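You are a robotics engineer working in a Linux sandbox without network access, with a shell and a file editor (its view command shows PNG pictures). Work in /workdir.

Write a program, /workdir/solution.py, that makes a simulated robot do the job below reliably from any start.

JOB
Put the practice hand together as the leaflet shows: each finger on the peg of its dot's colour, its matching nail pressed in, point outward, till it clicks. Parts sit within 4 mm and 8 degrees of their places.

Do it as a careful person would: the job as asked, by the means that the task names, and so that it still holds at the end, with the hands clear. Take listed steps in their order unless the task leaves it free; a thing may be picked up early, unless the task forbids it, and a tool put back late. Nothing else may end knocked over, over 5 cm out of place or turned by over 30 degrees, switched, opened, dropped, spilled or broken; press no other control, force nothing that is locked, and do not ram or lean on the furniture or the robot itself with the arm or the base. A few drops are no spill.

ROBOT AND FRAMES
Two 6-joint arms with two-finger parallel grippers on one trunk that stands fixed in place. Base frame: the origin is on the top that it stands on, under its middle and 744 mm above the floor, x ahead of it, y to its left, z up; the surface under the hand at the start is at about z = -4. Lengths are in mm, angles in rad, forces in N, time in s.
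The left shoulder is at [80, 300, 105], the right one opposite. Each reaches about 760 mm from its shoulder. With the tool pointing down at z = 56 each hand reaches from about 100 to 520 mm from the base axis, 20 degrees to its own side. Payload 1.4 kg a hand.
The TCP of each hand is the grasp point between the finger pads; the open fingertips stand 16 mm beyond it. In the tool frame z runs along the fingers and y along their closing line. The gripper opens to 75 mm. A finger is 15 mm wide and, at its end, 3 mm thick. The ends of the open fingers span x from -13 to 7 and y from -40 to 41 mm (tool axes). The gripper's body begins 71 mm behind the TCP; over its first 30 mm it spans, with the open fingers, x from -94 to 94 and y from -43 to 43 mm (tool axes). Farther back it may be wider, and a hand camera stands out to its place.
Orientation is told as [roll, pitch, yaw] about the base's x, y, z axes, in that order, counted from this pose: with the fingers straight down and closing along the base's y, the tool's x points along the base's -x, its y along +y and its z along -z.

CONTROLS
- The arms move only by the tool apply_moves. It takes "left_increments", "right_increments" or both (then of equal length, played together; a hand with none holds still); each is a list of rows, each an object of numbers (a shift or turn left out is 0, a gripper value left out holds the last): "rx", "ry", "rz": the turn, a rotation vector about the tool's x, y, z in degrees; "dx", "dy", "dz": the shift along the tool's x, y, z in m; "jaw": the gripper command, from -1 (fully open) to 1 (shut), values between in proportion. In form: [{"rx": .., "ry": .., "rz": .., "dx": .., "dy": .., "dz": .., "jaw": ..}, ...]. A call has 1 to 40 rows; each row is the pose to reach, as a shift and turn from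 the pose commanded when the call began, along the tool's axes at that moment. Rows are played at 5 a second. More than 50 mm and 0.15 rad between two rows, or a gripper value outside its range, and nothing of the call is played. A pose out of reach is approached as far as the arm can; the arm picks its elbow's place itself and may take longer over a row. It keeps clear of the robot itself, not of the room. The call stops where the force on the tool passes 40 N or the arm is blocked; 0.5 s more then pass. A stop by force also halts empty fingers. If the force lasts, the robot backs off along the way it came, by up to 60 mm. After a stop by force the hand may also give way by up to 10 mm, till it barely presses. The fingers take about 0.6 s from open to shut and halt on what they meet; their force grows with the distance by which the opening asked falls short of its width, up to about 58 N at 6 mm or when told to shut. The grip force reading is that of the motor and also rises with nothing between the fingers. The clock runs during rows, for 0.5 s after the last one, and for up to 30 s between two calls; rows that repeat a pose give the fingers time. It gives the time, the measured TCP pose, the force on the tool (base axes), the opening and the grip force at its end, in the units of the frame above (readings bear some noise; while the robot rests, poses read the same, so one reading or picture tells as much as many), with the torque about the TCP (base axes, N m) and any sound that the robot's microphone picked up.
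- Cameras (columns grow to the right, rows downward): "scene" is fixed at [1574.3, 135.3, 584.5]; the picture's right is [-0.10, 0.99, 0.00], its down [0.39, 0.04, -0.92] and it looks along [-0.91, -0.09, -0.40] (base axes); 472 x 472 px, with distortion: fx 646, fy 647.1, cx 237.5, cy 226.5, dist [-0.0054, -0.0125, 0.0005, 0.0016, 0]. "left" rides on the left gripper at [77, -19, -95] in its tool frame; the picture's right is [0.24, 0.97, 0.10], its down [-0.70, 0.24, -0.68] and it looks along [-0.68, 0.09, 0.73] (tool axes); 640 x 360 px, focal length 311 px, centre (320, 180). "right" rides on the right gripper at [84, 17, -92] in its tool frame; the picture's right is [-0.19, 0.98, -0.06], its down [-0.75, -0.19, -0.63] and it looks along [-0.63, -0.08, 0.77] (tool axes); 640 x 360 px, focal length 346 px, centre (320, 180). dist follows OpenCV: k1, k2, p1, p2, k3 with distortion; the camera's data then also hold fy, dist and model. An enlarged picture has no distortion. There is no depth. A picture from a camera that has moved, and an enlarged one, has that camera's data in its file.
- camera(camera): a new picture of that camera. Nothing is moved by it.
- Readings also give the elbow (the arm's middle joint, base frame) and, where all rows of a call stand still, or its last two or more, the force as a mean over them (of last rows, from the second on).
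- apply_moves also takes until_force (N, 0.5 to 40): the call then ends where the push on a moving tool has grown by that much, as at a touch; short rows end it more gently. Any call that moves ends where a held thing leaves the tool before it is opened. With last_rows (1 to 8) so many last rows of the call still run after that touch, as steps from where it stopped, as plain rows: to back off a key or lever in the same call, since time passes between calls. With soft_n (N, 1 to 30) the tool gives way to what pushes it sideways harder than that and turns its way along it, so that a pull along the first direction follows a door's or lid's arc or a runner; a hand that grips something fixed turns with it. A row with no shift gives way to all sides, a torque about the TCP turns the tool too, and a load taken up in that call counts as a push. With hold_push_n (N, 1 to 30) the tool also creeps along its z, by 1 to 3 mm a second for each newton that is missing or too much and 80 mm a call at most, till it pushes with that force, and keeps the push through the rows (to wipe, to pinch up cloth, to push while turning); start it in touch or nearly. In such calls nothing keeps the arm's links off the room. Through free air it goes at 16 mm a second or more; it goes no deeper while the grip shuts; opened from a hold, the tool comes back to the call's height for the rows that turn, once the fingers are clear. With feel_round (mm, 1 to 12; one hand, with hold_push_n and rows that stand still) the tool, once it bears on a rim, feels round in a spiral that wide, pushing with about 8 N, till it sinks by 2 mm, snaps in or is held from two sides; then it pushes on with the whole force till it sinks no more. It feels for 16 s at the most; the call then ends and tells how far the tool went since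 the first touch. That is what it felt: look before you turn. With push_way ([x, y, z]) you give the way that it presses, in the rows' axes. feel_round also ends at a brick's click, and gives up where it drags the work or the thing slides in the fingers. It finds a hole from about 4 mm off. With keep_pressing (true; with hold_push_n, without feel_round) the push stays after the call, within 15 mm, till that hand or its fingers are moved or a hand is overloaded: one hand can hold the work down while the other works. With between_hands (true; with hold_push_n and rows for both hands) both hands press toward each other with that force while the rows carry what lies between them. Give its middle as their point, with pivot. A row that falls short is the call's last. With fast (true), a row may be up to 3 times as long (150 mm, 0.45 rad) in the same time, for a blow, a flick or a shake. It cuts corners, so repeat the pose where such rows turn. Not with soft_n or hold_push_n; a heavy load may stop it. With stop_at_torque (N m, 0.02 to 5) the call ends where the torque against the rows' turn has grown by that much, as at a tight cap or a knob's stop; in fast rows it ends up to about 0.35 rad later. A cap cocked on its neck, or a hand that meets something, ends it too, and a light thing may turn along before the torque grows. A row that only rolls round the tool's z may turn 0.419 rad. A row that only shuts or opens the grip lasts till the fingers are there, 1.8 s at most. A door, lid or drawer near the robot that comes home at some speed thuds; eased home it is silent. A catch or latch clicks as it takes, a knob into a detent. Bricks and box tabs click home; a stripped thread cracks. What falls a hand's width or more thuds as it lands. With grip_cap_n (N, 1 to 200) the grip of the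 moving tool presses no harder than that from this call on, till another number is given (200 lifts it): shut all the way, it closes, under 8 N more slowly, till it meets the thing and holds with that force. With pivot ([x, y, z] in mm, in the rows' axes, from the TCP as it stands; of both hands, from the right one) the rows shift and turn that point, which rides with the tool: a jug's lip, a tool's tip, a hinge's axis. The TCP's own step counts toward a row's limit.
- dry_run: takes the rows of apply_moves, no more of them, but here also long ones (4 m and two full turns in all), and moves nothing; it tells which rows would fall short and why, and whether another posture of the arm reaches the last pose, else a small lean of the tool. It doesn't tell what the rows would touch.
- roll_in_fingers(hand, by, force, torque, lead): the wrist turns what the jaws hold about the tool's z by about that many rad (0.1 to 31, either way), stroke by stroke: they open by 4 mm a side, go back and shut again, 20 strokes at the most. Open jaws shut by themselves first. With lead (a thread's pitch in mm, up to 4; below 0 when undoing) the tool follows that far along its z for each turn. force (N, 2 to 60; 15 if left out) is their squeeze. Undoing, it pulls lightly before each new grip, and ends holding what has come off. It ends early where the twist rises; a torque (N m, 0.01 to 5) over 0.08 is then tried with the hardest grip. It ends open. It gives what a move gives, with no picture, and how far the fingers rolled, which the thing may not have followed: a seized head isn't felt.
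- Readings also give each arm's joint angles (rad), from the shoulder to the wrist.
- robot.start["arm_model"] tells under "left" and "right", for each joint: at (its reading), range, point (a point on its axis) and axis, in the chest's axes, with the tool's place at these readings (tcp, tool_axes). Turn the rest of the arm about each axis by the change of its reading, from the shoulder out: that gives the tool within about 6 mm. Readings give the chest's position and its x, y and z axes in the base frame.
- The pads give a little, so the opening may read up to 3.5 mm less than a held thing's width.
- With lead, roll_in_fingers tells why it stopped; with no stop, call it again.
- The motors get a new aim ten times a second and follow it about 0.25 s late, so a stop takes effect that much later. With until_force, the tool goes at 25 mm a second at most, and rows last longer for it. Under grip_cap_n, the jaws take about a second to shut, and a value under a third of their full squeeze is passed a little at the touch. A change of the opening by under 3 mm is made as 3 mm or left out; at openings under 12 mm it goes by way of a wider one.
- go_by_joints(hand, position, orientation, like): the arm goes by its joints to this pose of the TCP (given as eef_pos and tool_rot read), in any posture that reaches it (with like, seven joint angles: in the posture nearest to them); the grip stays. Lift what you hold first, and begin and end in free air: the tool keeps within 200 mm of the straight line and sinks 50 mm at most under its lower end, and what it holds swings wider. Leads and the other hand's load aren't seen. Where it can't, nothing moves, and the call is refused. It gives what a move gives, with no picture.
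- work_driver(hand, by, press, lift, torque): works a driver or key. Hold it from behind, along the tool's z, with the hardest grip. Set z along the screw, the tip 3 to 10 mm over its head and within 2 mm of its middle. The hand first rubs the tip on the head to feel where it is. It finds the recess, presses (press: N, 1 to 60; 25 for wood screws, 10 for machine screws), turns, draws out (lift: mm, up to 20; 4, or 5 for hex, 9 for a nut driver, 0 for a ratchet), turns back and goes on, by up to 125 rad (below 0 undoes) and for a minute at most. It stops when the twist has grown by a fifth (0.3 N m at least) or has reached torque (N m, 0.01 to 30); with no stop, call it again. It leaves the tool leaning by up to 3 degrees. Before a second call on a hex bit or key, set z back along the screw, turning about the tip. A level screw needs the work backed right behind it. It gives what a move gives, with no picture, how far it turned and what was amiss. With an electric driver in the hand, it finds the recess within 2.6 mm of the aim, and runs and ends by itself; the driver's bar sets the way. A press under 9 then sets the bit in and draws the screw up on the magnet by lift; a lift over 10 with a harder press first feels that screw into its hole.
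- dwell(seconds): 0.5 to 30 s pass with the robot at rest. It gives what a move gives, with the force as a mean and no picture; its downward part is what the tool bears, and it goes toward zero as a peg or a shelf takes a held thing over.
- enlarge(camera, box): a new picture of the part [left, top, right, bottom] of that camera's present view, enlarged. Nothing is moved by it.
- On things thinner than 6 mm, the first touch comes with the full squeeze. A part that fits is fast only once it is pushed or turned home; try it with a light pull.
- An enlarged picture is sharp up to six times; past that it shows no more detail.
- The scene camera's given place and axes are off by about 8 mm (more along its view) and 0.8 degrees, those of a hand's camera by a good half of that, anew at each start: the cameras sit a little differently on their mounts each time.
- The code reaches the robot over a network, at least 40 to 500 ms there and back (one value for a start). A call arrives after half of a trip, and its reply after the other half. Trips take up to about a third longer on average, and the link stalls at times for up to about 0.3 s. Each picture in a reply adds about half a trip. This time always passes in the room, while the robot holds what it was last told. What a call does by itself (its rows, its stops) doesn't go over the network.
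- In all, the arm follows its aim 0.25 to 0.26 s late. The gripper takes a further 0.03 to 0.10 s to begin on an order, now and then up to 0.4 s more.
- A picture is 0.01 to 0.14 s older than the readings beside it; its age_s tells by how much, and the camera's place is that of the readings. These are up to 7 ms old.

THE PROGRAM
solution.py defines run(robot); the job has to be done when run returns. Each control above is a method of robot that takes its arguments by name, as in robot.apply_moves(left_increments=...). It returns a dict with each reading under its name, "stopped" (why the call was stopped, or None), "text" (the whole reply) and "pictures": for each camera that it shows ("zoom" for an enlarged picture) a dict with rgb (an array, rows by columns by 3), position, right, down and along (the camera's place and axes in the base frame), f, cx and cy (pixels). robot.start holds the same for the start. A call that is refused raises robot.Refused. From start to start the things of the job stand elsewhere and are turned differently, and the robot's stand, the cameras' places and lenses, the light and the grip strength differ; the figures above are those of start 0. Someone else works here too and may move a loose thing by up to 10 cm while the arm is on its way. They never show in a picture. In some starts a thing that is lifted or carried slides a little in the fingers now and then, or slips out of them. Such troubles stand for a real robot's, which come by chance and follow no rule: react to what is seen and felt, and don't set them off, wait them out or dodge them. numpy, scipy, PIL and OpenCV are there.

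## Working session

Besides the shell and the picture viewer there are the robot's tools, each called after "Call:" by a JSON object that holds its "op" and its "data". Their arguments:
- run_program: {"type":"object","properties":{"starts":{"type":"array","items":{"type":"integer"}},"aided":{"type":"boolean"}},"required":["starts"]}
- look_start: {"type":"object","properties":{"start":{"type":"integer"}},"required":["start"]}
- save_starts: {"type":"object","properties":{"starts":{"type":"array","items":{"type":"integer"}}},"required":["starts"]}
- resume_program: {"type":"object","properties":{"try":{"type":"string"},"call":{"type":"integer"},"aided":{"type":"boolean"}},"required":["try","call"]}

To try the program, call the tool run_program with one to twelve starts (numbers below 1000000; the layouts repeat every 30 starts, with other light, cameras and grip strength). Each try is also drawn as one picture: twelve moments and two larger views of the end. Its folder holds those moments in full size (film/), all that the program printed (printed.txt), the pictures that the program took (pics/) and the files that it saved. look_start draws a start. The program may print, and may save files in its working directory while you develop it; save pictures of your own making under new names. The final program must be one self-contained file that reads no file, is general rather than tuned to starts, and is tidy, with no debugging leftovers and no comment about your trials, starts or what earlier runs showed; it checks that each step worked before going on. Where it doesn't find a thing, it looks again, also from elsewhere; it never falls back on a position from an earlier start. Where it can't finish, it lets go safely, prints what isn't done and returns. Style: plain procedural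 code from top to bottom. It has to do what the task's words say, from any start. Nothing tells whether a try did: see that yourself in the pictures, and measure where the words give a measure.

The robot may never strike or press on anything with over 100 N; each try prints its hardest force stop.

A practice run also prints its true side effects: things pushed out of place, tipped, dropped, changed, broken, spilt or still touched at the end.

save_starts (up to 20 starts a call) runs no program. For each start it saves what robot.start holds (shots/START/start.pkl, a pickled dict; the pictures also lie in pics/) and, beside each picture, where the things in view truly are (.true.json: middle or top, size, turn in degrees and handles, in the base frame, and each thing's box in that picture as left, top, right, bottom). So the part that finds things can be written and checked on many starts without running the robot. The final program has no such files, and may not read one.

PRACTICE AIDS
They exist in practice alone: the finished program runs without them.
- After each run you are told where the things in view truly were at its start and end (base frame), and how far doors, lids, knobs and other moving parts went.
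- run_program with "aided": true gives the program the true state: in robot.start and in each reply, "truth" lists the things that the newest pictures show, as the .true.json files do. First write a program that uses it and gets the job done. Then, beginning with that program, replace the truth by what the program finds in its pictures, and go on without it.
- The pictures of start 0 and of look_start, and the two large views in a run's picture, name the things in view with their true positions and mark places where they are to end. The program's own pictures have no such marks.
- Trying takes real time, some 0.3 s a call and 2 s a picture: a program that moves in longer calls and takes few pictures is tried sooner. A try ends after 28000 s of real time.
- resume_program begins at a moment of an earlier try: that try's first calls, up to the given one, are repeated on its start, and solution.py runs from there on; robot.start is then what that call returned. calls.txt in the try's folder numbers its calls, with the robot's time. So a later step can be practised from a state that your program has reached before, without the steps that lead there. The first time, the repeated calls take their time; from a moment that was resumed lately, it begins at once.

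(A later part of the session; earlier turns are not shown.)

```bash
cd /workdir/dev/core; wc -l *.py; cat 10_base.py 20_shapes.py 30_arm.py
```

```text
   79 10_base.py
  134 20_shapes.py
  176 30_arm.py
  216 40_outline.py
  242 45_search.py
  172 50_room.py
   80 55_move.py
  160 60_plan.py
   68 70_look.py
  238 80_work.py
   91 90_run.py
 1656 total
"""Put the practice hand together: five fingers on their pegs, then five nails into the tips.

The hand cameras find the things by their colours and measure them by their outlines. One Kalman
filter holds where the things lie, how large they are and how far the arms' readings are off, so
the arms are steered in true places. The world frame is the base frame with z = 0 on the table.
"""
import functools
import itertools
import re

import cv2
import numpy as np
from scipy.spatial import ConvexHull
from scipy.spatial.distance import cdist
from scipy.spatial.transform import Rotation

HANDS = ('left', 'right')
COLOURS = ('teal', 'blue', 'yellow', 'purple', 'red')  # in the order of the leaflet's steps
UP = np.array([0.0, 0.0, 1.0])
DOWN = np.diag([-1.0, 1.0, -1.0, 1.0])  # the tool pointing straight down

ARMS = {}  # hand -> its geometry, its last command and its last readings
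THINGS = {}  # name -> what carries it, its pose on that, and its shape
BELIEF = {}  # the filter: mean 'x', covariance 'cov', and each unknown's 'slot' in them
MISSING = {}  # the things that have to be looked for, and how often that was done in vain
DONE = set()  # the parts that sit in their seats
TRIED = []  # the poses that the hands have gone for
SOUNDS = []  # what has been heard
CHANCE = np.random.default_rng(0)


# ---------------------------------------------------------------- geometry

def pose(rotation, position):
    T = np.eye(4)
    T[:3, :3], T[:3, 3] = rotation, position
    return T


def twist(d):
    """The pose given by a shift and a rotation vector."""
    return pose(cv2.Rodrigues(np.array(d[3:], float))[0], d[:3])


def untwist(T):
    return np.r_[T[:3, 3], Rotation.from_matrix(T[:3, :3]).as_rotvec()]


def at(x=0.0, y=0.0, z=0.0, yaw=0.0):
    return twist([x, y, z, 0, 0, yaw])


def turn(axis, angle):
    return twist(np.eye(6)[3 + axis] * angle)


def scaled(factor):
    return np.diag([factor, factor, factor, 1.0])


def rigid(T):
    """The pose without its scale."""
    return T @ scaled(1 / np.linalg.norm(T[:3, 0]))


def moved(T, points):
    return np.asarray(points, float) @ T[:3, :3].T + T[:3, 3]


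def heading(T):
    return np.arctan2(-T[0, 1], T[1, 1])


def unit(v):
    return v / np.linalg.norm(v)


def other_hand(hand):
    return HANDS[hand == HANDS[0]]
# ---------------------------------------------------------------- the kit's shapes, at size 1
# A finger's origin is the mouth of its socket, a nail's the end of its tab; both point along -y.

PAINT = {'table': (170, 145, 185), 'black': (45, 45, 48), 'jaw': (40, 40, 42),
         'skin': (210, 150, 110), 'slot': (80, 45, 25), 'grey': (185, 185, 185),
         'dim': (125, 122, 122), 'white': (220, 215, 210), 'red': (190, 25, 30), 'yellow': (220, 175, 25),
         'teal': (25, 150, 135), 'blue': (35, 70, 190), 'purple': (95, 35, 160)}
PAINTS = list(PAINT)
FINGER = {'teal': (95.5, 9.82, 51.1), 'blue': (88.5, 9.39, 47.6), 'yellow': (83.5, 9.6, 45.1),
          'purple': (69.5, 8.54, 37.8), 'red': (65.5, 11.22, 35.7)}  # length, half width, knuckle
NAIL = {'teal': 7.5, 'blue': 7.16, 'yellow': 7.35, 'purple': 6.51, 'red': 8.56}  # half width
PEG = {'teal': (-2.13, -11.95, 5), 'blue': (-26.66, -8.91, -9), 'yellow': (22.37, -6.74, 19),
       'purple': (-50.27, -0.57, -25), 'red': (44.26, 36.66, 52)}  # x, y, degrees on the board
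PLATE_TOP, PEG_HEIGHT, STAND_FLOOR = 12.0, 11.05, 13.3
SOCKET_FROM_ROOT, SLOT_FROM_TIP, NAIL_BED, TAB_LENGTH = 12.6, 10.5, 12.0, 5.0
FINGER_TOP, NAIL_TOP = 20.9, 9.1
FINGER_SECTION = [(.452, 0), (.787, .1), (.956, .248), (1, .555), (.943, .768), (.785, .902), (.427, 1)]
NAIL_SECTION = [(.666, 0), (.958, .222), (1, .592), (.937, .774), (.666, .941), (.235, 1)]
NAIL_RINGS = [(8, .52, 5.18, 7.98), (6.3, .839, 5, 8.68), (2.3, 1, 5, 9.08), (-7.7, 1, 5, 9.1),
              (-14.75, .823, 4.9, 8.56), (-19.8, .522, 5.08, 7.75), (-21.8, .252, 5.34, 7.07)]
PALM = [(-44.5, 14.6, 14.8), (-55.2, 21.2, 18.5), (-56.2, 48.8, 18.6), (-40.4, 101.4, 16.8),
        (8.1, 99.8, 15.2), (28.6, 67.3, 21.6), (26.4, 14.7, 15.2), (-48.3, 14.6, 25.5),
        (-55.9, 21.7, 27.6), (-56.4, 38, 31.1), (-54.8, 61.4, 33.4), (-47.5, 78.6, 37.2),
        (-40.1, 101.4, 36), (11.3, 102.6, 36.4), (26.5, 67.5, 37.3), (28.1, 40.1, 31.9),
        (26.8, 20, 30.4), (30.3, 14.7, 26.1), (-12.8, 14.7, 30.8), (-44.5, 18.6, 33.7),
        (17.5, 17.4, 32.8), (-11.7, 22.9, 36.7), (-48.3, 49.1, 39.4), (14.6, 50.2, 39.9),
        (-12, 60, 44.3), (-31.8, 102.2, 46.2), (1.2, 99.5, 47.9)]
STEP_PANEL = np.array([(-174, 200), (-105, 190), (-125, 134), (-196, 146)])
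PANELS = [('black', [(80, 16), (172, 16), (172, 105), (80, 105)]), ('black', STEP_PANEL),
          ('black', [(-58.6, 109), (38.4, 95.5), (9.4, 17), (-89.6, 36)])]  # x, z on the leaflet's face
PANELS += [('dim', STEP_PANEL + shift) for shift in ((100, 0), (201, 0), (302, 0), (-5, -113))]
# Cuts through a jaw: z; back x, front x and y of its inner face; the same of its outer face.
JAW = [(16.3, -5, 3.7, .56, -5, 5.64, 2.19), (14.72, -5.7, 6.01, -.06, -6, 6.11, 3),
       (-11.77, -29.11, 11, .75, -25, 6.18, 7.68), (-26.96, -42.97, 8.2, 1.9, -36, 6.52, 13.7),
       (-53.87, -67.89, 10.77, 3.43, -55, 6.27, 25.18), (-66, -78, -20, 4.8, -75, -1.6, 29.8)]
JAW_TIP = 16.3


def solid(corners, paint, trust=0.0, lead=0.0):
    """A convex piece. Its outline weighs `trust` in a fit; it shows through `lead` mm of cover."""
    corners = np.asarray(corners, float)
    faces = np.unique(ConvexHull(corners).equations.round(5), axis=0)
    return dict(corners=corners, faces=faces, paint=PAINTS.index(paint), trust=trust, lead=lead)


def block(*levels):
    """The corners of stacked rectangles, each given as half width, half length and height."""
    return np.array([(i * x, j * y, z) for x, y, z in levels for i in (-1, 1) for j in (-1, 1)])


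def rounded_block(x, y, low, high, radius):
    ways = np.array([unit(np.array(w)) for w in itertools.product((0, 1), repeat=3) if any(w)])
    corner = np.array([x, y, (high - low) / 2]) - radius + radius * ways
    return np.vstack([corner * s for s in itertools.product((-1, 1), repeat=3)]) + [0, 0, (low + high) / 2]


def rings(section, half_width, rows):
    """Cuts through a part, each given as y, share of the width, and lowest and highest z."""
    x, t = np.vstack([section, np.array(section) * [-1, 1]]).T
    return [np.c_[x * share * half_width, x * 0 + y, low + t * (high - low)] for y, share, low, high in rows]


def seat_of(name):
    """The thing that takes this finger or nail, and the part's pose on it."""
    colour, kind = name.split()
    if kind == 'finger':
        x, y, degrees = PEG[colour]
        return 'board', at(x, y, PLATE_TOP, np.radians(degrees))
    y = SOCKET_FROM_ROOT + SLOT_FROM_TIP - FINGER[colour][0]
    return colour + ' finger', at(0, y, NAIL_BED - TAB_LENGTH)


def on_leaflet(x, z):
    return np.array([x, z * np.tan(np.pi / 6) - 99, z])


def finger_shape(colour):
    length, half_width, knuckle = FINGER[colour]
    rows = [(0, .732, 2.12, 16.88), (3.53, .944, 0, 19.72), (11.54, 1, 0, 20.73), (26.13, .943, 0, 18.91),
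            (knuckle - 4.94, .915, 0, 18), (knuckle, .963, 0, 18.6), (knuckle + 4.25, .886, 0, 17),
            (length - 21.3, .867, 0, 15.45), (length - 18.9, .847, 0, 12.05), (length - 5, .81, 0, 12.05),
            (length - 1.5, .64, 1.07, 11.08), (length, .378, 3.08, 9.06)]
    cuts = rings(FINGER_SECTION, half_width, [(SOCKET_FROM_ROOT - r[0],) + r[1:] for r in rows])
    a = np.arange(20) * np.pi / 10
    dot = [(4.18 * np.cos(t), SOCKET_FROM_ROOT - 11.5 + 4.18 * np.sin(t), z)
           for t in a for z in (FINGER_TOP - .63, FINGER_TOP)]
    slot = block((2.34, 4.84, 11.08), (2.34, 4.84, 11.1)) + [0, seat_of(colour + ' nail')[1][1, 3], 0]
    pieces = [solid(np.vstack(pair), 'skin', .6) for pair in zip(cuts, cuts[1:])]
    pieces += [solid(dot, colour, 1, 2), solid(slot, 'slot', .6, 3)]
    rough = [np.vstack([cuts[k][[0, 2, 4, 6, 7, 9, 11, 13]] for k in part]) for part in ((0, 2, 7), (8, 9, 11))]
    return pieces, [solid(corners, 'skin') for corners in rough]


def shape_of(name):
    """A thing's pieces as the cameras see them, and as the arms keep clear of them."""
    colour, kind = name.split()[0], name.split()[-1]
    if kind == 'finger':
        return finger_shape(colour)
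    if kind == 'nail':
        pieces = [solid(np.vstack(rings(NAIL_SECTION, NAIL[colour], NAIL_RINGS)), colour, 1),
                  solid(block((1.4, 3.9, 0), (2, 4.5, 1.2), (2, 4.5, TAB_LENGTH)), 'white', .5)]
        rough = rings([(1, 0), (1, 1)], NAIL[colour], NAIL_RINGS[::2])
        return pieces, [solid(np.vstack(rough), colour), pieces[1]]
    if kind == 'board':
        peg = block((3.04, 8.04, 0), (3.04, 8.04, 9), (1.86, 6.86, PEG_HEIGHT))
        pegs = [solid(moved(seat_of(c + ' finger')[1], peg), c, 1) for c in COLOURS]
        palm = solid(PALM, 'skin', .1)
        pieces = [solid(rounded_block(103, 115, 2.1, PLATE_TOP, 2.85), 'black', .4),
                  solid(rounded_block(32.2, 7.1, PLATE_TOP, 52.1, 5.7) + [-14.1, 106.2, 0], 'white', .1)]
        rough = [solid(block((103, 115, 0), (103, 115, PLATE_TOP)), 'black'),
                 solid(block((32, 7, 0), (32, 7, 52)) + [-14, 106, 0], 'white')]
        return pieces + pegs + [palm], rough + pegs + [palm]
    if kind == 'holder':
        plate = solid(rounded_block(45, 97.5, 0, 5.1, 1.3), 'grey', .3)
        return [plate], [solid(block((45, 97.5, 0), (45, 97.5, 5), (40, 84, 23)), 'grey')]
    tent = np.array([(x, y, z) for x in (-210, 210) for y, z in ((-99, 0), (54, 265), (96, 0))])
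    panels = [solid([on_leaflet(x, z) - (0, d, 0) for x, z in corners for d in (0, .1)], paint, .1, 2)
              for paint, corners in PANELS]
    return [solid(tent, 'white', .05)] + panels, [solid(tent * [1.04, 1.08, 1.05], 'white')]


def jaw_cuts(opening):
    """The corners of the cuts through both jaws, in the tool frame: jaw, cut, corner, xyz."""
    cuts = np.array([[(a, y, z), (b, y, z), (c, w, z), (d, w, z)] for z, a, b, y, c, d, w in JAW])
    cuts = cuts + [0, opening / 2, 0]
    return np.array([cuts, cuts * [1, -1, 1]])


@functools.lru_cache(8)
def jaw_shape(opening):
    return [solid(np.vstack(pair), 'jaw', 1.0 if pair[1][0, 2] > -60 else 0.0)
            for jaw in jaw_cuts(opening) for pair in zip(jaw, jaw[1:])]


# ---------------------------------------------------------------- the arms
# A posture is: azimuth, shoulder (from upright), elbow, wrist pitch, wrist side, roll.

USEFUL_RANGE = [-2, -0.4, 0.2, -2, -1.4, -3], [2, 2, 3, 2, 1.4, 3]  # elbow bent, hand over the table


def read_tool(reply, hand):
    rotation = Rotation.from_euler('xyz', reply[hand + '_tool_rot']).as_matrix()
    return pose(rotation, reply[hand + '_eef_pos']) @ DOWN


def describe_arm(start, hand):
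    model = start['arm_model'][hand]
    lift = np.array([0, 0, start['chest position'][2]])
    point, axis = np.array(model['point']) + lift, np.array(model['axis'])
    tool = pose(np.array(model['tool_axes']).T, np.array(model['tcp']) + lift)
    wrist = point[6] + axis[6] * ((point[5] - point[6]) @ axis[6])
    arm = dict(foot=np.r_[point[0, :2], point[1, 2]], out=np.linalg.norm(point[1, :2] - point[0, :2]),
               lengths=np.linalg.norm([point[3] - point[1], point[4] - point[3], wrist - point[4]], axis=1),
               wrist=moved(np.linalg.inv(tool), wrist))
    used = [0, 1, 3, 4, 5, 6]
    sense = np.sign([axis[0, 2], 1, 1, 1, axis[5] @ np.cross(wrist - point[4], axis[4]), -axis[6] @ tool[:3, 2]])
    room = np.array(model['range'])[used] - np.array(model['at'])[used, None]
    arm['range'] = np.clip(np.sort(posture(arm, tool)[:, None] + sense[:, None] * room).T, *USEFUL_RANGE).T
    picture = start['pictures'][hand]
    axes = Rotation.from_matrix(np.c_[picture['right'], picture['down'], picture['along']]).as_matrix()
    arm['mount'] = np.linalg.inv(read_tool(start, hand)) @ pose(axes, picture['position'])
    return arm


def posture(arm, tool, stretch=False):
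    """The posture in which the arm reads this tool pose. If it is too far: None, or the arm stretched."""
    wrist = moved(tool, arm['wrist']) - arm['foot']
    azimuth = np.arctan2(wrist[1], wrist[0])
    flat = at(yaw=-azimuth)[:3, :3]
    (r, _, z), (x, _, along) = flat @ wrist, (flat @ tool[:3, :3]).T
    upper, fore, neck = arm['lengths']
    side, slope = np.arcsin(np.clip(along[1], -1, 1)), np.pi - np.arctan2(along[0], -along[2])
    r, z = r - arm['out'] - neck * np.sin(slope), z - neck * np.cos(slope)
    span = np.hypot(r, z)
    if stretch:
        span = np.clip(span, abs(upper - fore) + 0.01, upper + fore - 0.01)
    if not abs(upper - fore) < span < upper + fore:
        return None
    shoulder = np.arctan2(r, z) - np.arccos((upper ** 2 + span ** 2 - fore ** 2) / (2 * upper * span))
    elbow = np.pi - np.arccos((upper ** 2 + fore ** 2 - span ** 2) / (2 * upper * fore))
    x = x @ (turn(1, slope) @ turn(0, -side))[:3, :3]
    return np.array([azimuth, shoulder, elbow, slope - shoulder - elbow, side, np.arctan2(-x[1], x[0])])


def skeleton(arm, q):
    """The tool pose of a posture, and a point on each joint's axis with that axis."""
    T = at(*arm['foot'], q[0])
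    points, axes = [T[:3, 3]], [T[:3, 2]]
    T = T @ at(arm['out'])
    for angle, length in zip(q[1:4], arm['lengths']):
        points.append(T[:3, 3])
        axes.append(T[:3, 1])
        T = T @ twist([length * np.sin(angle), 0, length * np.cos(angle), 0, angle, 0])
    T = T @ turn(0, -q[4])
    tool = T @ at(yaw=-q[5]) @ at(*-arm['wrist'])
    return tool, np.array(points + [T[:3, 3]] * 2), np.array(axes + [-T[:3, 0], -T[:3, 2]])


def weight_torque(points, axes, place):
    """The torque on each joint, in N m, of one newton that pulls down at a place."""
    lever = place - points
    return (lever[:, 0] * axes[:, 1] - lever[:, 1] * axes[:, 0]) / 1000


def true_skeleton(hand, q, x=None):
    """Where the arm truly is when it reads this posture."""
    arm, error = ARMS[hand], unknowns(hand, x)
    tool, points, axes = skeleton(arm, q)
    loads = ((1, 10, (points[1] + points[2]) / 2), (2, 10, (points[2] + points[3]) / 2),
             (3, 4, points[4]), (5, 8, moved(tool, (-35, 0, -100))))
    torque = sum(n * weight_torque(points, axes, place) * (np.arange(6) <= joint) for joint, n, place in loads)
    tool, points, axes = skeleton(arm, q + error[JOINTS] + np.repeat(FLEX + error[SAG], 3) * torque)
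    stand = at(*arm['foot']) @ twist(error[BASE]) @ at(*-arm['foot'])
    return stand @ tool @ twist(error[WOBBLE]), moved(stand, points), axes


def within_range(arm, q, spare):
    return q is not None and (q > arm['range'][:, 0] + spare).all() and (q < arm['range'][:, 1] - spare).all()


def reach(hand, tool, spare=0.04):
    """The posture that truly puts the tool at a pose, or None if the joints cannot take it."""
    arm, guess = ARMS[hand], tool
    if np.linalg.norm(moved(tool, arm['wrist']) - arm['foot']) > arm['out'] + arm['lengths'].sum() + 25:
        return None
    for _ in range(3):
        q = posture(arm, guess, stretch=True)
        if not within_range(arm, q, -0.25):
            return None
        guess = tool @ np.linalg.inv(true_skeleton(hand, q)[0]) @ guess
    q = posture(arm, guess)
    return q if within_range(arm, q, spare) else None


# ---------------------------------------------------------------- what is believed

# An arm's unknown errors: joint zeros, stand, sag, camera bracket, and what is left in one posture.
JOINTS, BASE, SAG, LENS, WOBBLE = slice(0, 6), slice(6, 12), slice(12, 14), slice(14, 20), slice(20, 26)
FLEX = np.array([0.001, 0.014])  # rad per N m, of the large joints and of the wrist
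WOBBLE_SPREAD = [.4, .4, .3, .002, .002, .0025]
ARM_SPREAD = ([.01, .012, .012, .045, .03, .04] + [10, 6, 8, .005, .017, .004] + [.0004, .003]
              + [4.5, 4.5, 6, .004, .004, .004] + WOBBLE_SPREAD)
PARTS = [colour + kind for kind in (' finger', ' nail') for colour in COLOURS]
NAMES = ['board', 'holder', 'leaflet'] + PARTS
SHAPES = {name: shape_of(name) for name in NAMES}


def begin_belief():
    spreads = {'left': ARM_SPREAD, 'right': ARM_SPREAD, 'size': [.05, .05], **{name: [0] * 6 for name in NAMES}}
    ends = np.cumsum([len(s) for s in spreads.values()])
    BELIEF['slot'] = {key: np.arange(end - len(s), end) for (key, s), end in zip(spreads.items(), ends)}
    BELIEF['x'] = np.zeros(ends[-1])
    BELIEF['cov'] = np.diag(np.concatenate(list(spreads.values())) ** 2)
    BELIEF['floor'], BELIEF['table'] = TALLEST, []
    for record in (THINGS, DONE, TRIED, SOUNDS):
        record.clear()
    MISSING.update(dict.fromkeys(NAMES, 0))


def unknowns(key, x=None):
    return (BELIEF['x'] if x is None else x)[BELIEF['slot'][key]]


def size_of(name, x=None):
    """The kit has one size, the leaflet another."""
    return 1 + unknowns('size', x)[int(name == 'leaflet')]


def restart(slot, spread):
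    BELIEF['x'][slot] = BELIEF['cov'][slot] = BELIEF['cov'][:, slot] = 0
    BELIEF['cov'][slot, slot] = np.square(spread)


def put(name, parent, local, spread):
    """Believe that a thing has this pose on the table (parent None), on a thing or in a hand."""
    THINGS[name] = dict(parent=parent, local=local)
    restart(BELIEF['slot'][name], 0)
    loosen(name, spread)


def loosen(name, spread):
    """Allow for shifts and turns of a thing: in the axes of the tool that holds it, or across, along and up."""
    slot, parent, local = BELIEF['slot'][name], THINGS[name]['parent'], THINGS[name]['local']
    axes = np.kron(np.eye(2), (local if parent in HANDS else at(yaw=-heading(local)) @ local)[:3, :3])
    BELIEF['cov'][np.ix_(slot, slot)] += axes.T * np.square(spread) @ axes


def local_pose(name, x=None):
    return THINGS[name]['local'] @ twist(unknowns(name, x))


def place_of(name, x=None):
    """The map from the shape of a hand or a thing to the world: its pose, with the kit's size."""
    if name in HANDS:
        return true_skeleton(name, ARMS[name]['q'], x)[0]
    parent = THINGS[name]['parent']
    T = place_of(parent, x) @ local_pose(name, x) if parent else local_pose(name, x)
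    return T if parent in NAMES else T @ scaled(size_of(name, x))


def carriers(name):
    """The thing itself and all that carries it."""
    return [name] + carriers(THINGS[name]['parent']) if name in THINGS else [name] if name else []


def riders(name):
    """The thing itself and all that it carries."""
    return [other for other in THINGS if name in carriers(other)]
```

```bash
cd /workdir/dev/core; cat 40_outline.py 45_search.py
```

```text
# ---------------------------------------------------------------- measuring by outlines

def tones(rgb):
    """Two hues and a brightness, whose differences do not depend on the light."""
    r, g, b = np.moveaxis(np.log(np.asarray(rgb, np.float32) + 14), -1, 0)
    return np.stack([(r - b) * .707, (r + b - 2 * g) * .408, (r + g + b) * .2], -1)


TONE = tones(list(PAINT.values()))


def pixels(picture, points):
    """Where points of the camera's frame show in a picture."""
    return points[..., :2] / np.maximum(points[..., 2:], 1) * picture['f'] + picture['middle']


def rays(picture, uv):
    return np.c_[(uv - picture['middle']) / picture['f'], np.ones(len(uv))]


def camera_pose(view, x=None):
    hand = view['hand']
    return place_of(hand, x) @ ARMS[hand]['mount'] @ twist(unknowns(hand, x)[LENS])


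def in_camera(view, name, x=None):
    return np.linalg.solve(camera_pose(view, x), place_of(name, x))


def develop(picture):
    return dict(rgb=picture['rgb'], f=picture['f'], middle=np.array([picture['cx'], picture['cy']]) - 0.5,
                size=np.array(picture['rgb'].shape[1::-1]))


def take_view(robot, hand):
    restart(BELIEF['slot'][hand][WOBBLE], WOBBLE_SPREAD)
    picture = develop(listen(robot.camera(camera=hand))['pictures'][hand])
    return dict(hand=hand, pictures=[picture])


def enlarge(robot, view, middle, half_height):
    """Add to a view the enlarged picture around a pixel."""
    size = view['pictures'][0]['size']
    half = size / size[1] * np.clip(half_height, size[1] / 12, size[1] / 2)
    middle = np.clip(middle, half, size - half)
    box = [int(round(v)) for v in np.r_[middle - half, middle + half]]
    view['pictures'].append(develop(listen(robot.enlarge(camera=view['hand'], box=box))['pictures']['zoom']))


def enlarge_on(robot, view, points, border):
    """Add to a view the enlarged picture that holds some places, with a border in mm."""
    picture, seen = view['pictures'][0], moved(np.linalg.inv(camera_pose(view)), points)
    uv = pixels(picture, seen)
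    half = np.ptp(uv, axis=0) / 2 + border * picture['f'] / max(seen[:, 2].mean(), 50)
    enlarge(robot, view, (uv.min(0) + uv.max(0)) / 2, max(half[0] * 9 / 16, half[1]))


def pieces_shown(picture, bodies):
    """The pieces of bodies, each (pieces, pose in the camera), that lie in a picture's field."""
    shown = []
    for index, (pieces, T) in enumerate(bodies):
        back = np.linalg.inv(T)
        for piece in pieces:
            seen = moved(T, piece['corners'])
            uv = pixels(picture, seen)
            if seen[:, 2].max() > 15 and (uv.max(0) > 0).all() and (uv.min(0) < picture['size']).all():
                shown.append((index, piece, back, uv, seen[:, 2]))
    return shown


def first_hits(picture, uv, shown):
    """The paint, the owner and the depth of what each of these pixels shows."""
    way, depth = rays(picture, uv), np.full(len(uv), np.inf)
    paint, owner = np.zeros(len(uv), int), np.full(len(uv), -1)
    for index, piece, back, corners, _ in shown:
        near = np.flatnonzero(((uv >= corners.min(0)) & (uv <= corners.max(0))).all(1))
        if len(near):
            slope = way[near] @ (piece['faces'][:, :3] @ back[:3, :3]).T + 1e-12
            cut = -(piece['faces'] @ back[:, 3]) / slope
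            enter, leave = np.where(slope < 0, cut, 0).max(1), np.where(slope > 0, cut, np.inf).min(1)
            hit = (enter < leave) & (enter - piece['lead'] < depth[near])
            near = near[hit]
            depth[near], paint[near], owner[near] = enter[hit] - piece['lead'], piece['paint'], index
    return paint, owner, depth


def outline(picture, bodies, wanted):
    """Points along the visible outlines of the first `wanted` bodies, each (pieces, pose in the camera).

    A row holds: the point on its body, its pixel, the outward normal, the body, the trust, and
    the paints inside and outside.
    """
    shown, rows = pieces_shown(picture, bodies), [np.zeros((0, 10))]
    for index, piece, _, uv, depth in shown:
        if index >= wanted or piece['trust'] == 0:
            continue
        i = cv2.convexHull(uv.astype(np.float32), returnPoints=False)[:, 0]
        j = np.roll(i, -1)
        length = np.linalg.norm(uv[j] - uv[i], axis=1) * (np.minimum(depth[i], depth[j]) > 10)
        begin = np.r_[0, np.cumsum(length)]
        step = np.clip(begin[-1] / 20, 2, 6)
        along = np.arange(step / 2, begin[-1], step)
        side = np.searchsorted(begin, along, side='right') - 1
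        i, j, share = i[side], j[side], (along - begin[side]) / length[side]
        run = uv[j] - uv[i]
        deep = (share * depth[i] / (share * depth[i] + (1 - share) * depth[j]))[:, None]
        rows.append(np.c_[piece['corners'][i] * (1 - deep) + piece['corners'][j] * deep,
                          uv[i] + share[:, None] * run, run[:, ::-1] * [1, -1] / length[side, None],
                          np.tile([index, piece['trust'], piece['paint']], (len(i), 1))])
    rows = np.vstack(rows)
    rows = rows[((rows[:, 3:5] > 4) & (rows[:, 3:5] < picture['size'] - 5)).all(1)]
    probes = np.vstack([rows[:, 3:5] + k * rows[:, 5:7] for k in (-1.0, 0.3, 2.5)])
    paint, owner, _ = (a.reshape(3, -1) for a in first_hits(picture, probes, shown))
    keep = (owner[0] == rows[:, 7]) & (paint[0] == rows[:, 9]) & (paint[1] == paint[2])
    keep &= np.linalg.norm(TONE[paint[0]] - TONE[paint[2]], axis=1) > 0.12
    return np.c_[rows, paint[2]][keep]


def edges(soft, rows, span):
    """How far along its normal each outline point's edge shows, in pixels, and how clearly."""
    steps, each = np.arange(-span - 4, span + 5), np.arange(len(rows))
    grid = (rows[:, None, 3:5] + steps[:, None] * rows[:, None, 5:7]).astype(np.float32)
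    rgb = cv2.remap(soft, grid, None, cv2.INTER_LINEAR, borderMode=cv2.BORDER_REPLICATE)
    contrast = TONE[rows[:, 9].astype(int)] - TONE[rows[:, 10].astype(int)]
    full = np.linalg.norm(contrast, axis=1)
    level = np.einsum('nsk,nk->ns', tones(rgb), contrast / full[:, None] ** 2)
    level = (level[:, :-2] + level[:, 1:-1] + level[:, 2:]) / 3
    fall = level[:, 1:-5] - level[:, 5:-1]
    best = np.argmax(fall * (1 - 0.4 * (steps[4:-4] / span) ** 2), axis=1)
    near = rgb[each[:, None], best[:, None] + np.arange(9)]
    level = np.einsum('nsk,nk->ns', near, near[:, 1:3].mean(1) - near[:, 6:8].mean(1))
    slope = level[:, :-2] - level[:, 2:]
    peak = np.argmax(slope[:, 1:-1], axis=1) + 1
    a, b, c = slope[each, peak - 1], slope[each, peak], slope[each, peak + 1]
    offset = best - span + peak - 3 + np.clip(0.5 * (a - c) / np.minimum(a - 2 * b + c, -1e-6), -1, 1)
    strength = fall[each, best] * (best > 0) * (best < 2 * span)
    return offset, np.where(strength > np.minimum(0.2, 0.11 / full), np.minimum(2 * strength, 1), 0)


def sensitivity(view, name):
    """The unknowns that move a thing in a camera's frame, and how each changes its pose there."""
    slot = np.sort(np.concatenate([BELIEF['slot'][key] for key in {view['hand'], 'size', *carriers(name)}]))
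    nudged = BELIEF['x'] + 1e-5 * np.eye(len(BELIEF['x']))[slot]
    change = np.array([in_camera(view, name, x) for x in nudged]) - in_camera(view, name)
    return slot, change[:, :3].reshape(-1, 12).T / 1e-5


def scene_of(view, names, x=None):
    return [(jaw_shape(ARMS[name]['opening']) if name in HANDS else SHAPES[name][0], in_camera(view, name, x))
            for name in names]


def doubt_of(view, name):
    """How far, in mm, a thing may show from where it is expected in a view."""
    slot, link = sensitivity(view, name)
    corners = corners_of(name) if name in NAMES else np.zeros((1, 3))
    J = np.einsum('ijs,nj->nis', link.reshape(3, 4, -1)[:2], np.c_[corners, np.ones(len(corners))])
    return 1 + 2.5 * np.sqrt(((J @ BELIEF['cov'][np.ix_(slot, slot)]) * J).sum((1, 2)).mean())


def fit(view, names, doubt, guess=None):
    """Fit things to a view, from the belief or a guess that has them up to `doubt` mm off.

    Gives the new mean and covariance, and the share of each thing's outline that was found.
    """
    start, cov = BELIEF['x'], BELIEF['cov']
    x, links = start if guess is None else guess, [sensitivity(view, name) for name in names]
    bodies = names + [other for other in [*HANDS, *THINGS] if other not in names]
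    softs = [cv2.GaussianBlur(p['rgb'].astype(np.float32), (0, 0), 0.8) for p in view['pictures']]
    for width in [doubt] + [w for w in doubt * 0.62 ** np.arange(12) if w > 0.5] + [0.4, 0.4]:
        scene = scene_of(view, bodies, x)
        H, g, tally = np.zeros_like(cov), np.zeros_like(x), np.zeros((len(names), 2))
        for picture, soft in zip(view['pictures'], softs):
            found = outline(picture, scene, len(names))
            for index, (slot, link) in enumerate(links):
                rows = found[found[:, 7] == index]
                if not len(rows):
                    continue
                seen = moved(scene[index][1], rows[:, :3])
                zoom = picture['f'] / seen[:, 2]
                trust = rows[:, 8] * np.where((rows[:, 2] < 4.5) & (names[index] in NAMES), 0.5, 1)
                noise = np.hypot(0.5, 0.1 * zoom / trust)
                span = int(np.clip(np.median(np.maximum(width * zoom, 2.5 * noise)), 3, 90))
                offset, clear = edges(soft, rows, span)
                weight = 0.1 * clear * trust / noise ** 2
                weight /= (1 + (offset / np.maximum(1.5 * noise, 0.5 * span * (width > 0.5))) ** 2) ** 2
                normal = rows[:, 5:7]
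                slope = zoom[:, None] * np.c_[normal, -(normal * seen[:, :2]).sum(1) / seen[:, 2]]
                J = (slope[:, :, None] * np.c_[rows[:, :3], np.ones(len(rows))][:, None]).reshape(-1, 12) @ link
                H[np.ix_(slot, slot)] += J.T @ (J * weight[:, None])
                g[slot] += J.T @ (weight * offset)
                tally[index] += trust @ ((clear > 0) & (abs(offset) < 2.2 * noise)), trust.sum()
        gain = np.linalg.solve(np.eye(len(x)) + cov @ H, cov)
        x = start + gain @ (g + H @ (x - start))
    shares = {name: good / count for name, (good, count) in zip(names, tally) if count > 8}
    return x, (gain + gain.T) / 2, shares


def enough(name):
    """The share of its outline that has to show for a thing to count as seen."""
    return 0.45 if carriers(name)[-1] in HANDS else {'finger': 0.7, 'nail': 0.6}.get(name.split()[-1], 0.5)


def measure(view, names, least=None):
    """Update the belief by those of the things that a view confirms, and give their names."""
    names = list(names)
    while names:
        x, cov, shares = fit(view, names, min(max(doubt_of(view, name) for name in names), 25))
        unseen = [name for name in shares if shares[name] < (least or enough(name))]
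        if not unseen:
            BELIEF.update(x=x, cov=cov)
            return list(shares)
        names.remove(min(unseen, key=shares.get))
    return []


# ---------------------------------------------------------------- finding things by their colours

ALIKE = {'jaw': 'black', 'dim': 'black', 'white': 'grey', 'slot': 'skin'}
KIND = np.array([PAINTS.index(ALIKE.get(paint, paint)) for paint in PAINTS])
VIVID, HIDDEN = [PAINTS.index(colour) for colour in COLOURS], len(PAINTS)
ON_TABLE, FALLEN = [60, 60, .2, .002, .002, .3], [60, 60, .5, .05, .1, .3]  # how unsure a new find's pose is
FLOORS = {None: 0.0, 'board': PLATE_TOP, 'holder': 5.1}  # what a part may lie on, and its height
# A thing is looked for at patches of one paint: their middles on the thing, and their areas in mm2.
MARKS = {'board': [(-14, 57, 35)], 'holder': [(0, 0, 5)], 'leaflet': [on_leaflet(126, 70), on_leaflet(-20, 70)]}
AREAS = {'board': (3000, 20000), 'holder': (5000, 30000), 'leaflet': (400, 8000),
         'finger': (500, 6000), 'nail': (60, 1200)}


def sharpen(view):
    """Join a view's enlarged pictures into one large picture with the colours of the whole."""
    whole = view['pictures'][0]
    large = dict(f=3 * whole['f'], middle=3 * whole['middle'] + 1, size=3 * whole['size'])
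    rgb = cv2.resize(whole['rgb'], None, fx=3, fy=3)
    large['rgb'] = rgb.copy()
    for tile in view['pictures'][1:]:
        zoom = large['f'] / tile['f']
        paste = np.c_[zoom * np.eye(2), large['middle'] - zoom * tile['middle']]
        part, cover = (cv2.warpAffine(image, paste, rgb.shape[1::-1])
                       for image in (tile['rgb'], np.full(tile['rgb'].shape[:2], 255, np.uint8)))
        part, inside = part[cover == 255], cover == 255
        large['rgb'][inside] = np.minimum(part * np.median((rgb[inside] + 1.0) / (part + 1.0), axis=0), 255)
    view['pictures'] = [large]
    view['kinds'] = kinds_seen(view)
    return view


def kinds_seen(view):
    """The kind of paint that each pixel shows, in the light that the table tells. The jaws hide some."""
    picture = view['pictures'][0]
    tone = tones(cv2.GaussianBlur(picture['rgb'], (0, 0), 1.0))
    some, table = tone[::8, ::8].reshape(-1, 3), TONE[0]
    for _ in range(4):
        table = np.average(some, 0, np.exp(-(((some - table) / [.1, .07, .3]) ** 2).sum(1)) + 1e-9)
    glossy = tones(np.array([PAINT[colour] for colour in COLOURS]) * 0.85 + 55)
    known = np.vstack([TONE, glossy]) + np.float32((table - TONE[0]) * [.5, .3, 1])
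    known[0] = table
    kinds = np.r_[KIND, VIVID][np.argmax(tone @ known.T - (known ** 2).sum(1) / 2, axis=2)].astype(np.uint8)
    return blot_out(view, kinds, HANDS, KIND)


def blot_out(view, kinds, names, which, border=1):
    """A copy of a view's kinds of paint in which the pieces of some kinds of these things are hidden."""
    picture, cover = view['pictures'][0], np.zeros_like(kinds)
    for _, piece, _, uv, depth in pieces_shown(picture, scene_of(view, names)):
        if KIND[piece['paint']] in which:
            hull = cv2.convexHull(np.clip(uv, -20000, 20000).astype(np.int32))
            cv2.fillConvexPoly(cover, hull, 1)
            cv2.polylines(cover, [hull], True, 1, int(2 * border * picture['f'] / max(depth.mean(), 100)) + 1)
    return np.where((cover > 0) & np.isin(kinds, which), HIDDEN, kinds).astype(np.uint8)


def kinds_at(view, uv):
    return cv2.remap(view['kinds'], uv.astype(np.float32), None, cv2.INTER_NEAREST, borderValue=HIDDEN)


def overview(robot, hand):
    """A view that is sharp all over, for finding things."""
    view = take_view(robot, hand)
    measure(view, [hand])
    size = view['pictures'][0]['size']
    for tile in itertools.product((1, 3, 5), repeat=2):
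        enlarge(robot, view, size * tile / 6, size[1] / 6)
    return sharpen(view)


def telling(name, kinds):
    """The kinds of paint as they count for finding a thing: to a part, black and grey are just ground."""
    return kinds * ~np.isin(kinds, [PAINTS.index('black'), PAINTS.index('grey')]) if name in PARTS else kinds


def pattern(name, lie):
    """Points on and around a thing that lies like this, seen from above, and their kinds of paint."""
    lens, above = dict(f=2000, middle=np.full(2, 500), size=np.full(2, 1000)), DOWN @ at(z=-2000)
    bodies = [(SHAPES[name][0], above @ lie)]
    bodies += [(SHAPES[other][0], above @ lie @ np.linalg.solve(place_of(name), place_of(other)))
               for other in riders(name) if other != name]
    corners = pixels(lens, moved(above @ lie, corners_of(name)))
    step = max(np.ptp(corners, axis=0).max() / 90, 1)
    grid = np.stack(np.meshgrid(*map(np.arange, corners.min(0) - 12 * step, corners.max(0) + 12 * step, [step] * 2)), -1)
    paint, owner, depth = first_hits(lens, grid.reshape(-1, 2), pieces_shown(lens, bodies))
    points = moved(np.linalg.inv(above), rays(lens, grid.reshape(-1, 2)) * np.minimum(depth, 2000)[:, None])
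    away = cv2.distanceTransform((owner < 0).astype(np.uint8).reshape(grid.shape[:2]), cv2.DIST_L2, 3).ravel()
    kinds = telling(name, KIND[paint])
    groups = np.where(np.isin(kinds, VIVID), VIVID[0], kinds)
    usable = (owner >= 0) | ((away > 5 / step) & (away < 5 / step + 5) & (name != 'leaflet'))
    members = [np.flatnonzero(usable & (groups == group)) for group in np.unique(groups)]
    picks = [CHANCE.choice(group, 80) for group in members if len(group) * step ** 2 > 40]
    return points[picks, :], kinds[np.array(picks)]


def likeness(view, points, kinds, spots):
    """How well a pattern fits a view at each of some spots: x, y, z, yaw and size."""
    flat = (points[..., 0] + 1j * points[..., 1]).ravel() * np.exp(1j * spots[:, 3:4])
    world = np.stack([flat.real, flat.imag, points[..., 2].ravel() + 0 * flat.real], -1) * spots[:, None, 4:]
    uv = pixels(view['pictures'][0], moved(np.linalg.inv(camera_pose(view)), world + spots[:, None, :3]))
    seen = kinds_at(view, uv).reshape(-1, *kinds.shape)
    shares = (seen == kinds).mean(2) / np.maximum((seen != HIDDEN).mean(2), 0.6)
    return (shares + 0.05).prod(1) ** (1 / len(kinds)) - 0.05


def blobs(view, name, kind, areas):
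    """The patches of a kind of paint that may be this thing: their pixel and what lies under them."""
    picture, camera = view['pictures'][0], camera_pose(view)
    mask = cv2.morphologyEx((view['kinds'] == kind).astype(np.uint8), cv2.MORPH_OPEN, np.ones((3, 3)))
    _, _, stats, middles = cv2.connectedComponentsWithStats(mask)
    fall = np.maximum(-rays(picture, middles) @ camera[2, :3], 0.01)
    area = stats[:, cv2.CC_STAT_AREA] * (camera[2, 3] / picture['f']) ** 2 / fall ** 3
    middles = middles[(area > areas[0]) & (area < areas[1])]
    large = [other for other in THINGS if other not in PARTS and name in PARTS]
    plates = [(pieces[:1], T) for pieces, T in scene_of(view, large)]
    under = [(large + [None])[owner] for owner in first_hits(picture, middles, pieces_shown(picture, plates))[1]]
    return [(middle, floor) for middle, floor in zip(middles, under) if floor in FLOORS]


def best_spot(view, model, spots, spread):
    """Breed spots from those where a pattern fits best. Gives the best one and how well it fits."""
    for shrink in (1, 1, 1, 0.8, 0.6, 0.4, 0.3, 0.2, 0):
        scores = likeness(view, *model, spots)
        best = spots[np.argsort(-scores)[:5]]
        spots = np.vstack([best, CHANCE.normal(np.repeat(best, 20, axis=0), spread * shrink)])
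        if scores.max() < 0.5 - 0.4 * shrink:
            break
    return best[0], scores.max()


def lies(name, parent):
    """The poses in which a thing may rest on a level top, the usual one first."""
    if name not in PARTS:
        return [np.eye(4)]
    if name.endswith('finger'):
        tumbles = [turn(1, quarters * np.pi / 2) for quarters in range(4)]
    else:
        tumbles = [turn(0, 0.26)] + [turn(1, roll) for roll in (np.pi, 0.72, -0.72, np.pi / 2, -np.pi / 2)]
    rests = [at(z=-moved(T, skin_of(name))[:, 2].min()) @ T for T in tumbles]
    return [at(z=STAND_FLOOR - FLOORS[parent])] * (parent == 'holder') + rests


def likely_places(view, name, fallen):
    """Where a view may show a thing, the likeliest first: what it lies on, its pose, and how unsure that is."""
    colour, sort = name.split()[0], name.split()[-1]
    camera, size = camera_pose(view), size_of(name)
    spread = np.array([4, 4, 0, 0.1, 0.01] if name in PARTS else [14, 14, 0, 0.1, 0.02])
    kind = PAINTS.index({'nail': colour, 'holder': 'grey'}.get(sort, 'skin'))
    view = dict(view, kinds=telling(name, view['kinds']))
    if fallen:
        known = [other for other in THINGS if not MISSING.keys() & carriers(other)]
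        view['kinds'] = blot_out(view, view['kinds'], known, [kind, PAINTS.index('skin')], 2)
    patches, places = blobs(view, name, kind, AREAS[sort]), []
    for parent in dict.fromkeys(floor for _, floor in patches):
        for number, lie in enumerate(lies(name, parent)[:None if fallen else 1]):
            model, marks = pattern(name, lie), moved(lie, MARKS.get(name) or [middle_of(name)])
            doubt = np.multiply(FALLEN, [1, 1, 6, 3, 3, 1]) if fallen and parent else FALLEN if number else ON_TABLE
            for middle in (middle for middle, floor in patches if floor == parent):
                way, spots = camera[:3, :3] @ rays(view['pictures'][0], middle[None])[0], []
                for mark, yaw in itertools.product(marks, np.arange(36) * np.pi / 18):
                    mark = moved(at(z=FLOORS[parent], yaw=yaw), mark) * size
                    x, y, _ = camera[:3, 3] + way * (mark[2] - camera[2, 3]) / way[2] - mark
                    spots.append([x, y, FLOORS[parent] * size, yaw, size])
                spot, score = best_spot(view, model, np.array(spots), spread)
                for flip in (0, np.pi) if name in PARTS else (0,):
                    T = at(*spot[:4]) @ scaled(size) @ at(*marks[0], flip) @ at(*-marks[0]) @ lie
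                    places.append((score, parent, T, doubt))
    least = 0.45 if fallen else 0.7 if name == 'holder' else 0.58
    places = sorted((place for place in places if place[0] > least), key=lambda place: -place[0])
    places = [place[1:] for place in places[:20 if fallen else 6]]
    if fallen and seat_of(name)[0] in THINGS:
        places.insert(0, (seat_of(name)[0], seat_pose(name) @ scaled(size), [.5, .5, 3, .03, .03, .03]))
    return places


def places_in_jaws(name):
    """How a held part may sit now: as believed, or squared up between the jaws, by its width or its height."""
    hand, local = THINGS[name]['parent'], local_pose(name)
    middle, along = moved(local, middle_of(name) * size_of(name) + 2.5 * UP * name.endswith('nail')), local[:3, 1]
    pivot = middle + along * (along @ ((0, 0, 11) - middle))
    poses = [local]
    for axis in np.vstack([local[:3, ::2].T, -local[:3, ::2].T]):
        if axis[1] > 0.3:
            square = unit(np.cross(axis, (0, 1, 0)) + 1e-9) * np.arccos(min(axis[1], 1))
            poses += [twist([*pivot * (1, 0, 1), 0, swing, 0]) @ twist([0, 0, 0, *square]) @ at(*-pivot) @ local
                      for swing in (0, -0.35, 0.35)]
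    slid = [(hand, place_of(hand) @ T @ scaled(size_of(name)), [4, .7, 4, .1, .15, .08]) for T in poses]
    return [(hand, place_of(name), None)] + slid


def misfit(view, name, x):
    """How far a part's colour shows where it should not, or fails to show. Another part's colour counts most."""
    picture, bodies = view['pictures'][0], scene_of(view, dict.fromkeys([name, *HANDS, *THINGS]), x)
    corners = pixels(picture, moved(bodies[0][1], corners_of(name)))
    uv = np.stack(np.meshgrid(*np.linspace(corners.min(0), corners.max(0), 90).T), -1)
    paint, owner, _ = first_hits(picture, uv.reshape(-1, 2), pieces_shown(picture, bodies))
    seen, colour = kinds_at(view, uv).ravel(), PAINTS.index(name.split()[0])
    wrong = ((paint == colour) != (seen == colour)) * (5 if name.endswith('finger') else 2)
    wrong += 10 * (np.isin(seen, VIVID) & (seen != colour))
    own = (owner == 0) & (seen != HIDDEN)
    return wrong[own].sum() / max(own.sum(), 1)


def choose(view, name, places):
    """Fit a thing to a view from each of some places, and believe the best fit if it is good enough.

    A place without a spread refines the present belief. A later place has to fit clearly better.
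    """
    belief, things = dict(BELIEF), dict(THINGS)
    best = -np.inf, belief, things
    for parent, T, spread in places:
        BELIEF.update(x=belief['x'].copy(), cov=belief['cov'].copy())
        local = rigid(np.linalg.solve(place_of(parent), T) if parent else T)
        if spread is not None:
            put(name, parent, local, spread)
        guess = BELIEF['x'].copy()
        guess[BELIEF['slot'][name]] = untwist(np.linalg.solve(THINGS[name]['local'], local))
        x, cov, shares = fit(view, [name], 5 if name in PARTS else 20, guess)
        share = shares.get(name, 0) - 0.05 * (spread is not None)
        wrong = misfit(view, name, x) if name in PARTS else 0
        another = name.endswith('finger') and parent not in HANDS and wrong > 0.3
        if share > max(enough(name), best[0] + wrong + 0.01) and not another:
            best = share - wrong, dict(x=x, cov=cov), dict(THINGS)
        THINGS.clear()
        THINGS.update(things)
    BELIEF.update(best[1])
    THINGS.update(best[2])
    return best[2] is not things


def find(view, name):
    """Look for a thing all over a view. A part that has gone missing may lie any way up."""
    if name in MISSING:
        fallen = name in PARTS and (name in THINGS or MISSING[name] > 3)
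        return choose(view, name, likely_places(view, name, fallen))
    places = []
    for parent, T, spread in likely_places(view, name, False):
        shifts = np.linalg.norm(moved(T - place_of(name), corners_of(name)), axis=1)
        unmoved = parent == THINGS[name]['parent'] and shifts.max() < doubt_of(view, name) + 3
        if np.linalg.norm((T - place_of(name))[:3, 3]) < 250:
            places.append((parent, T, None if unmoved else spread))
    return choose(view, name, places)
```

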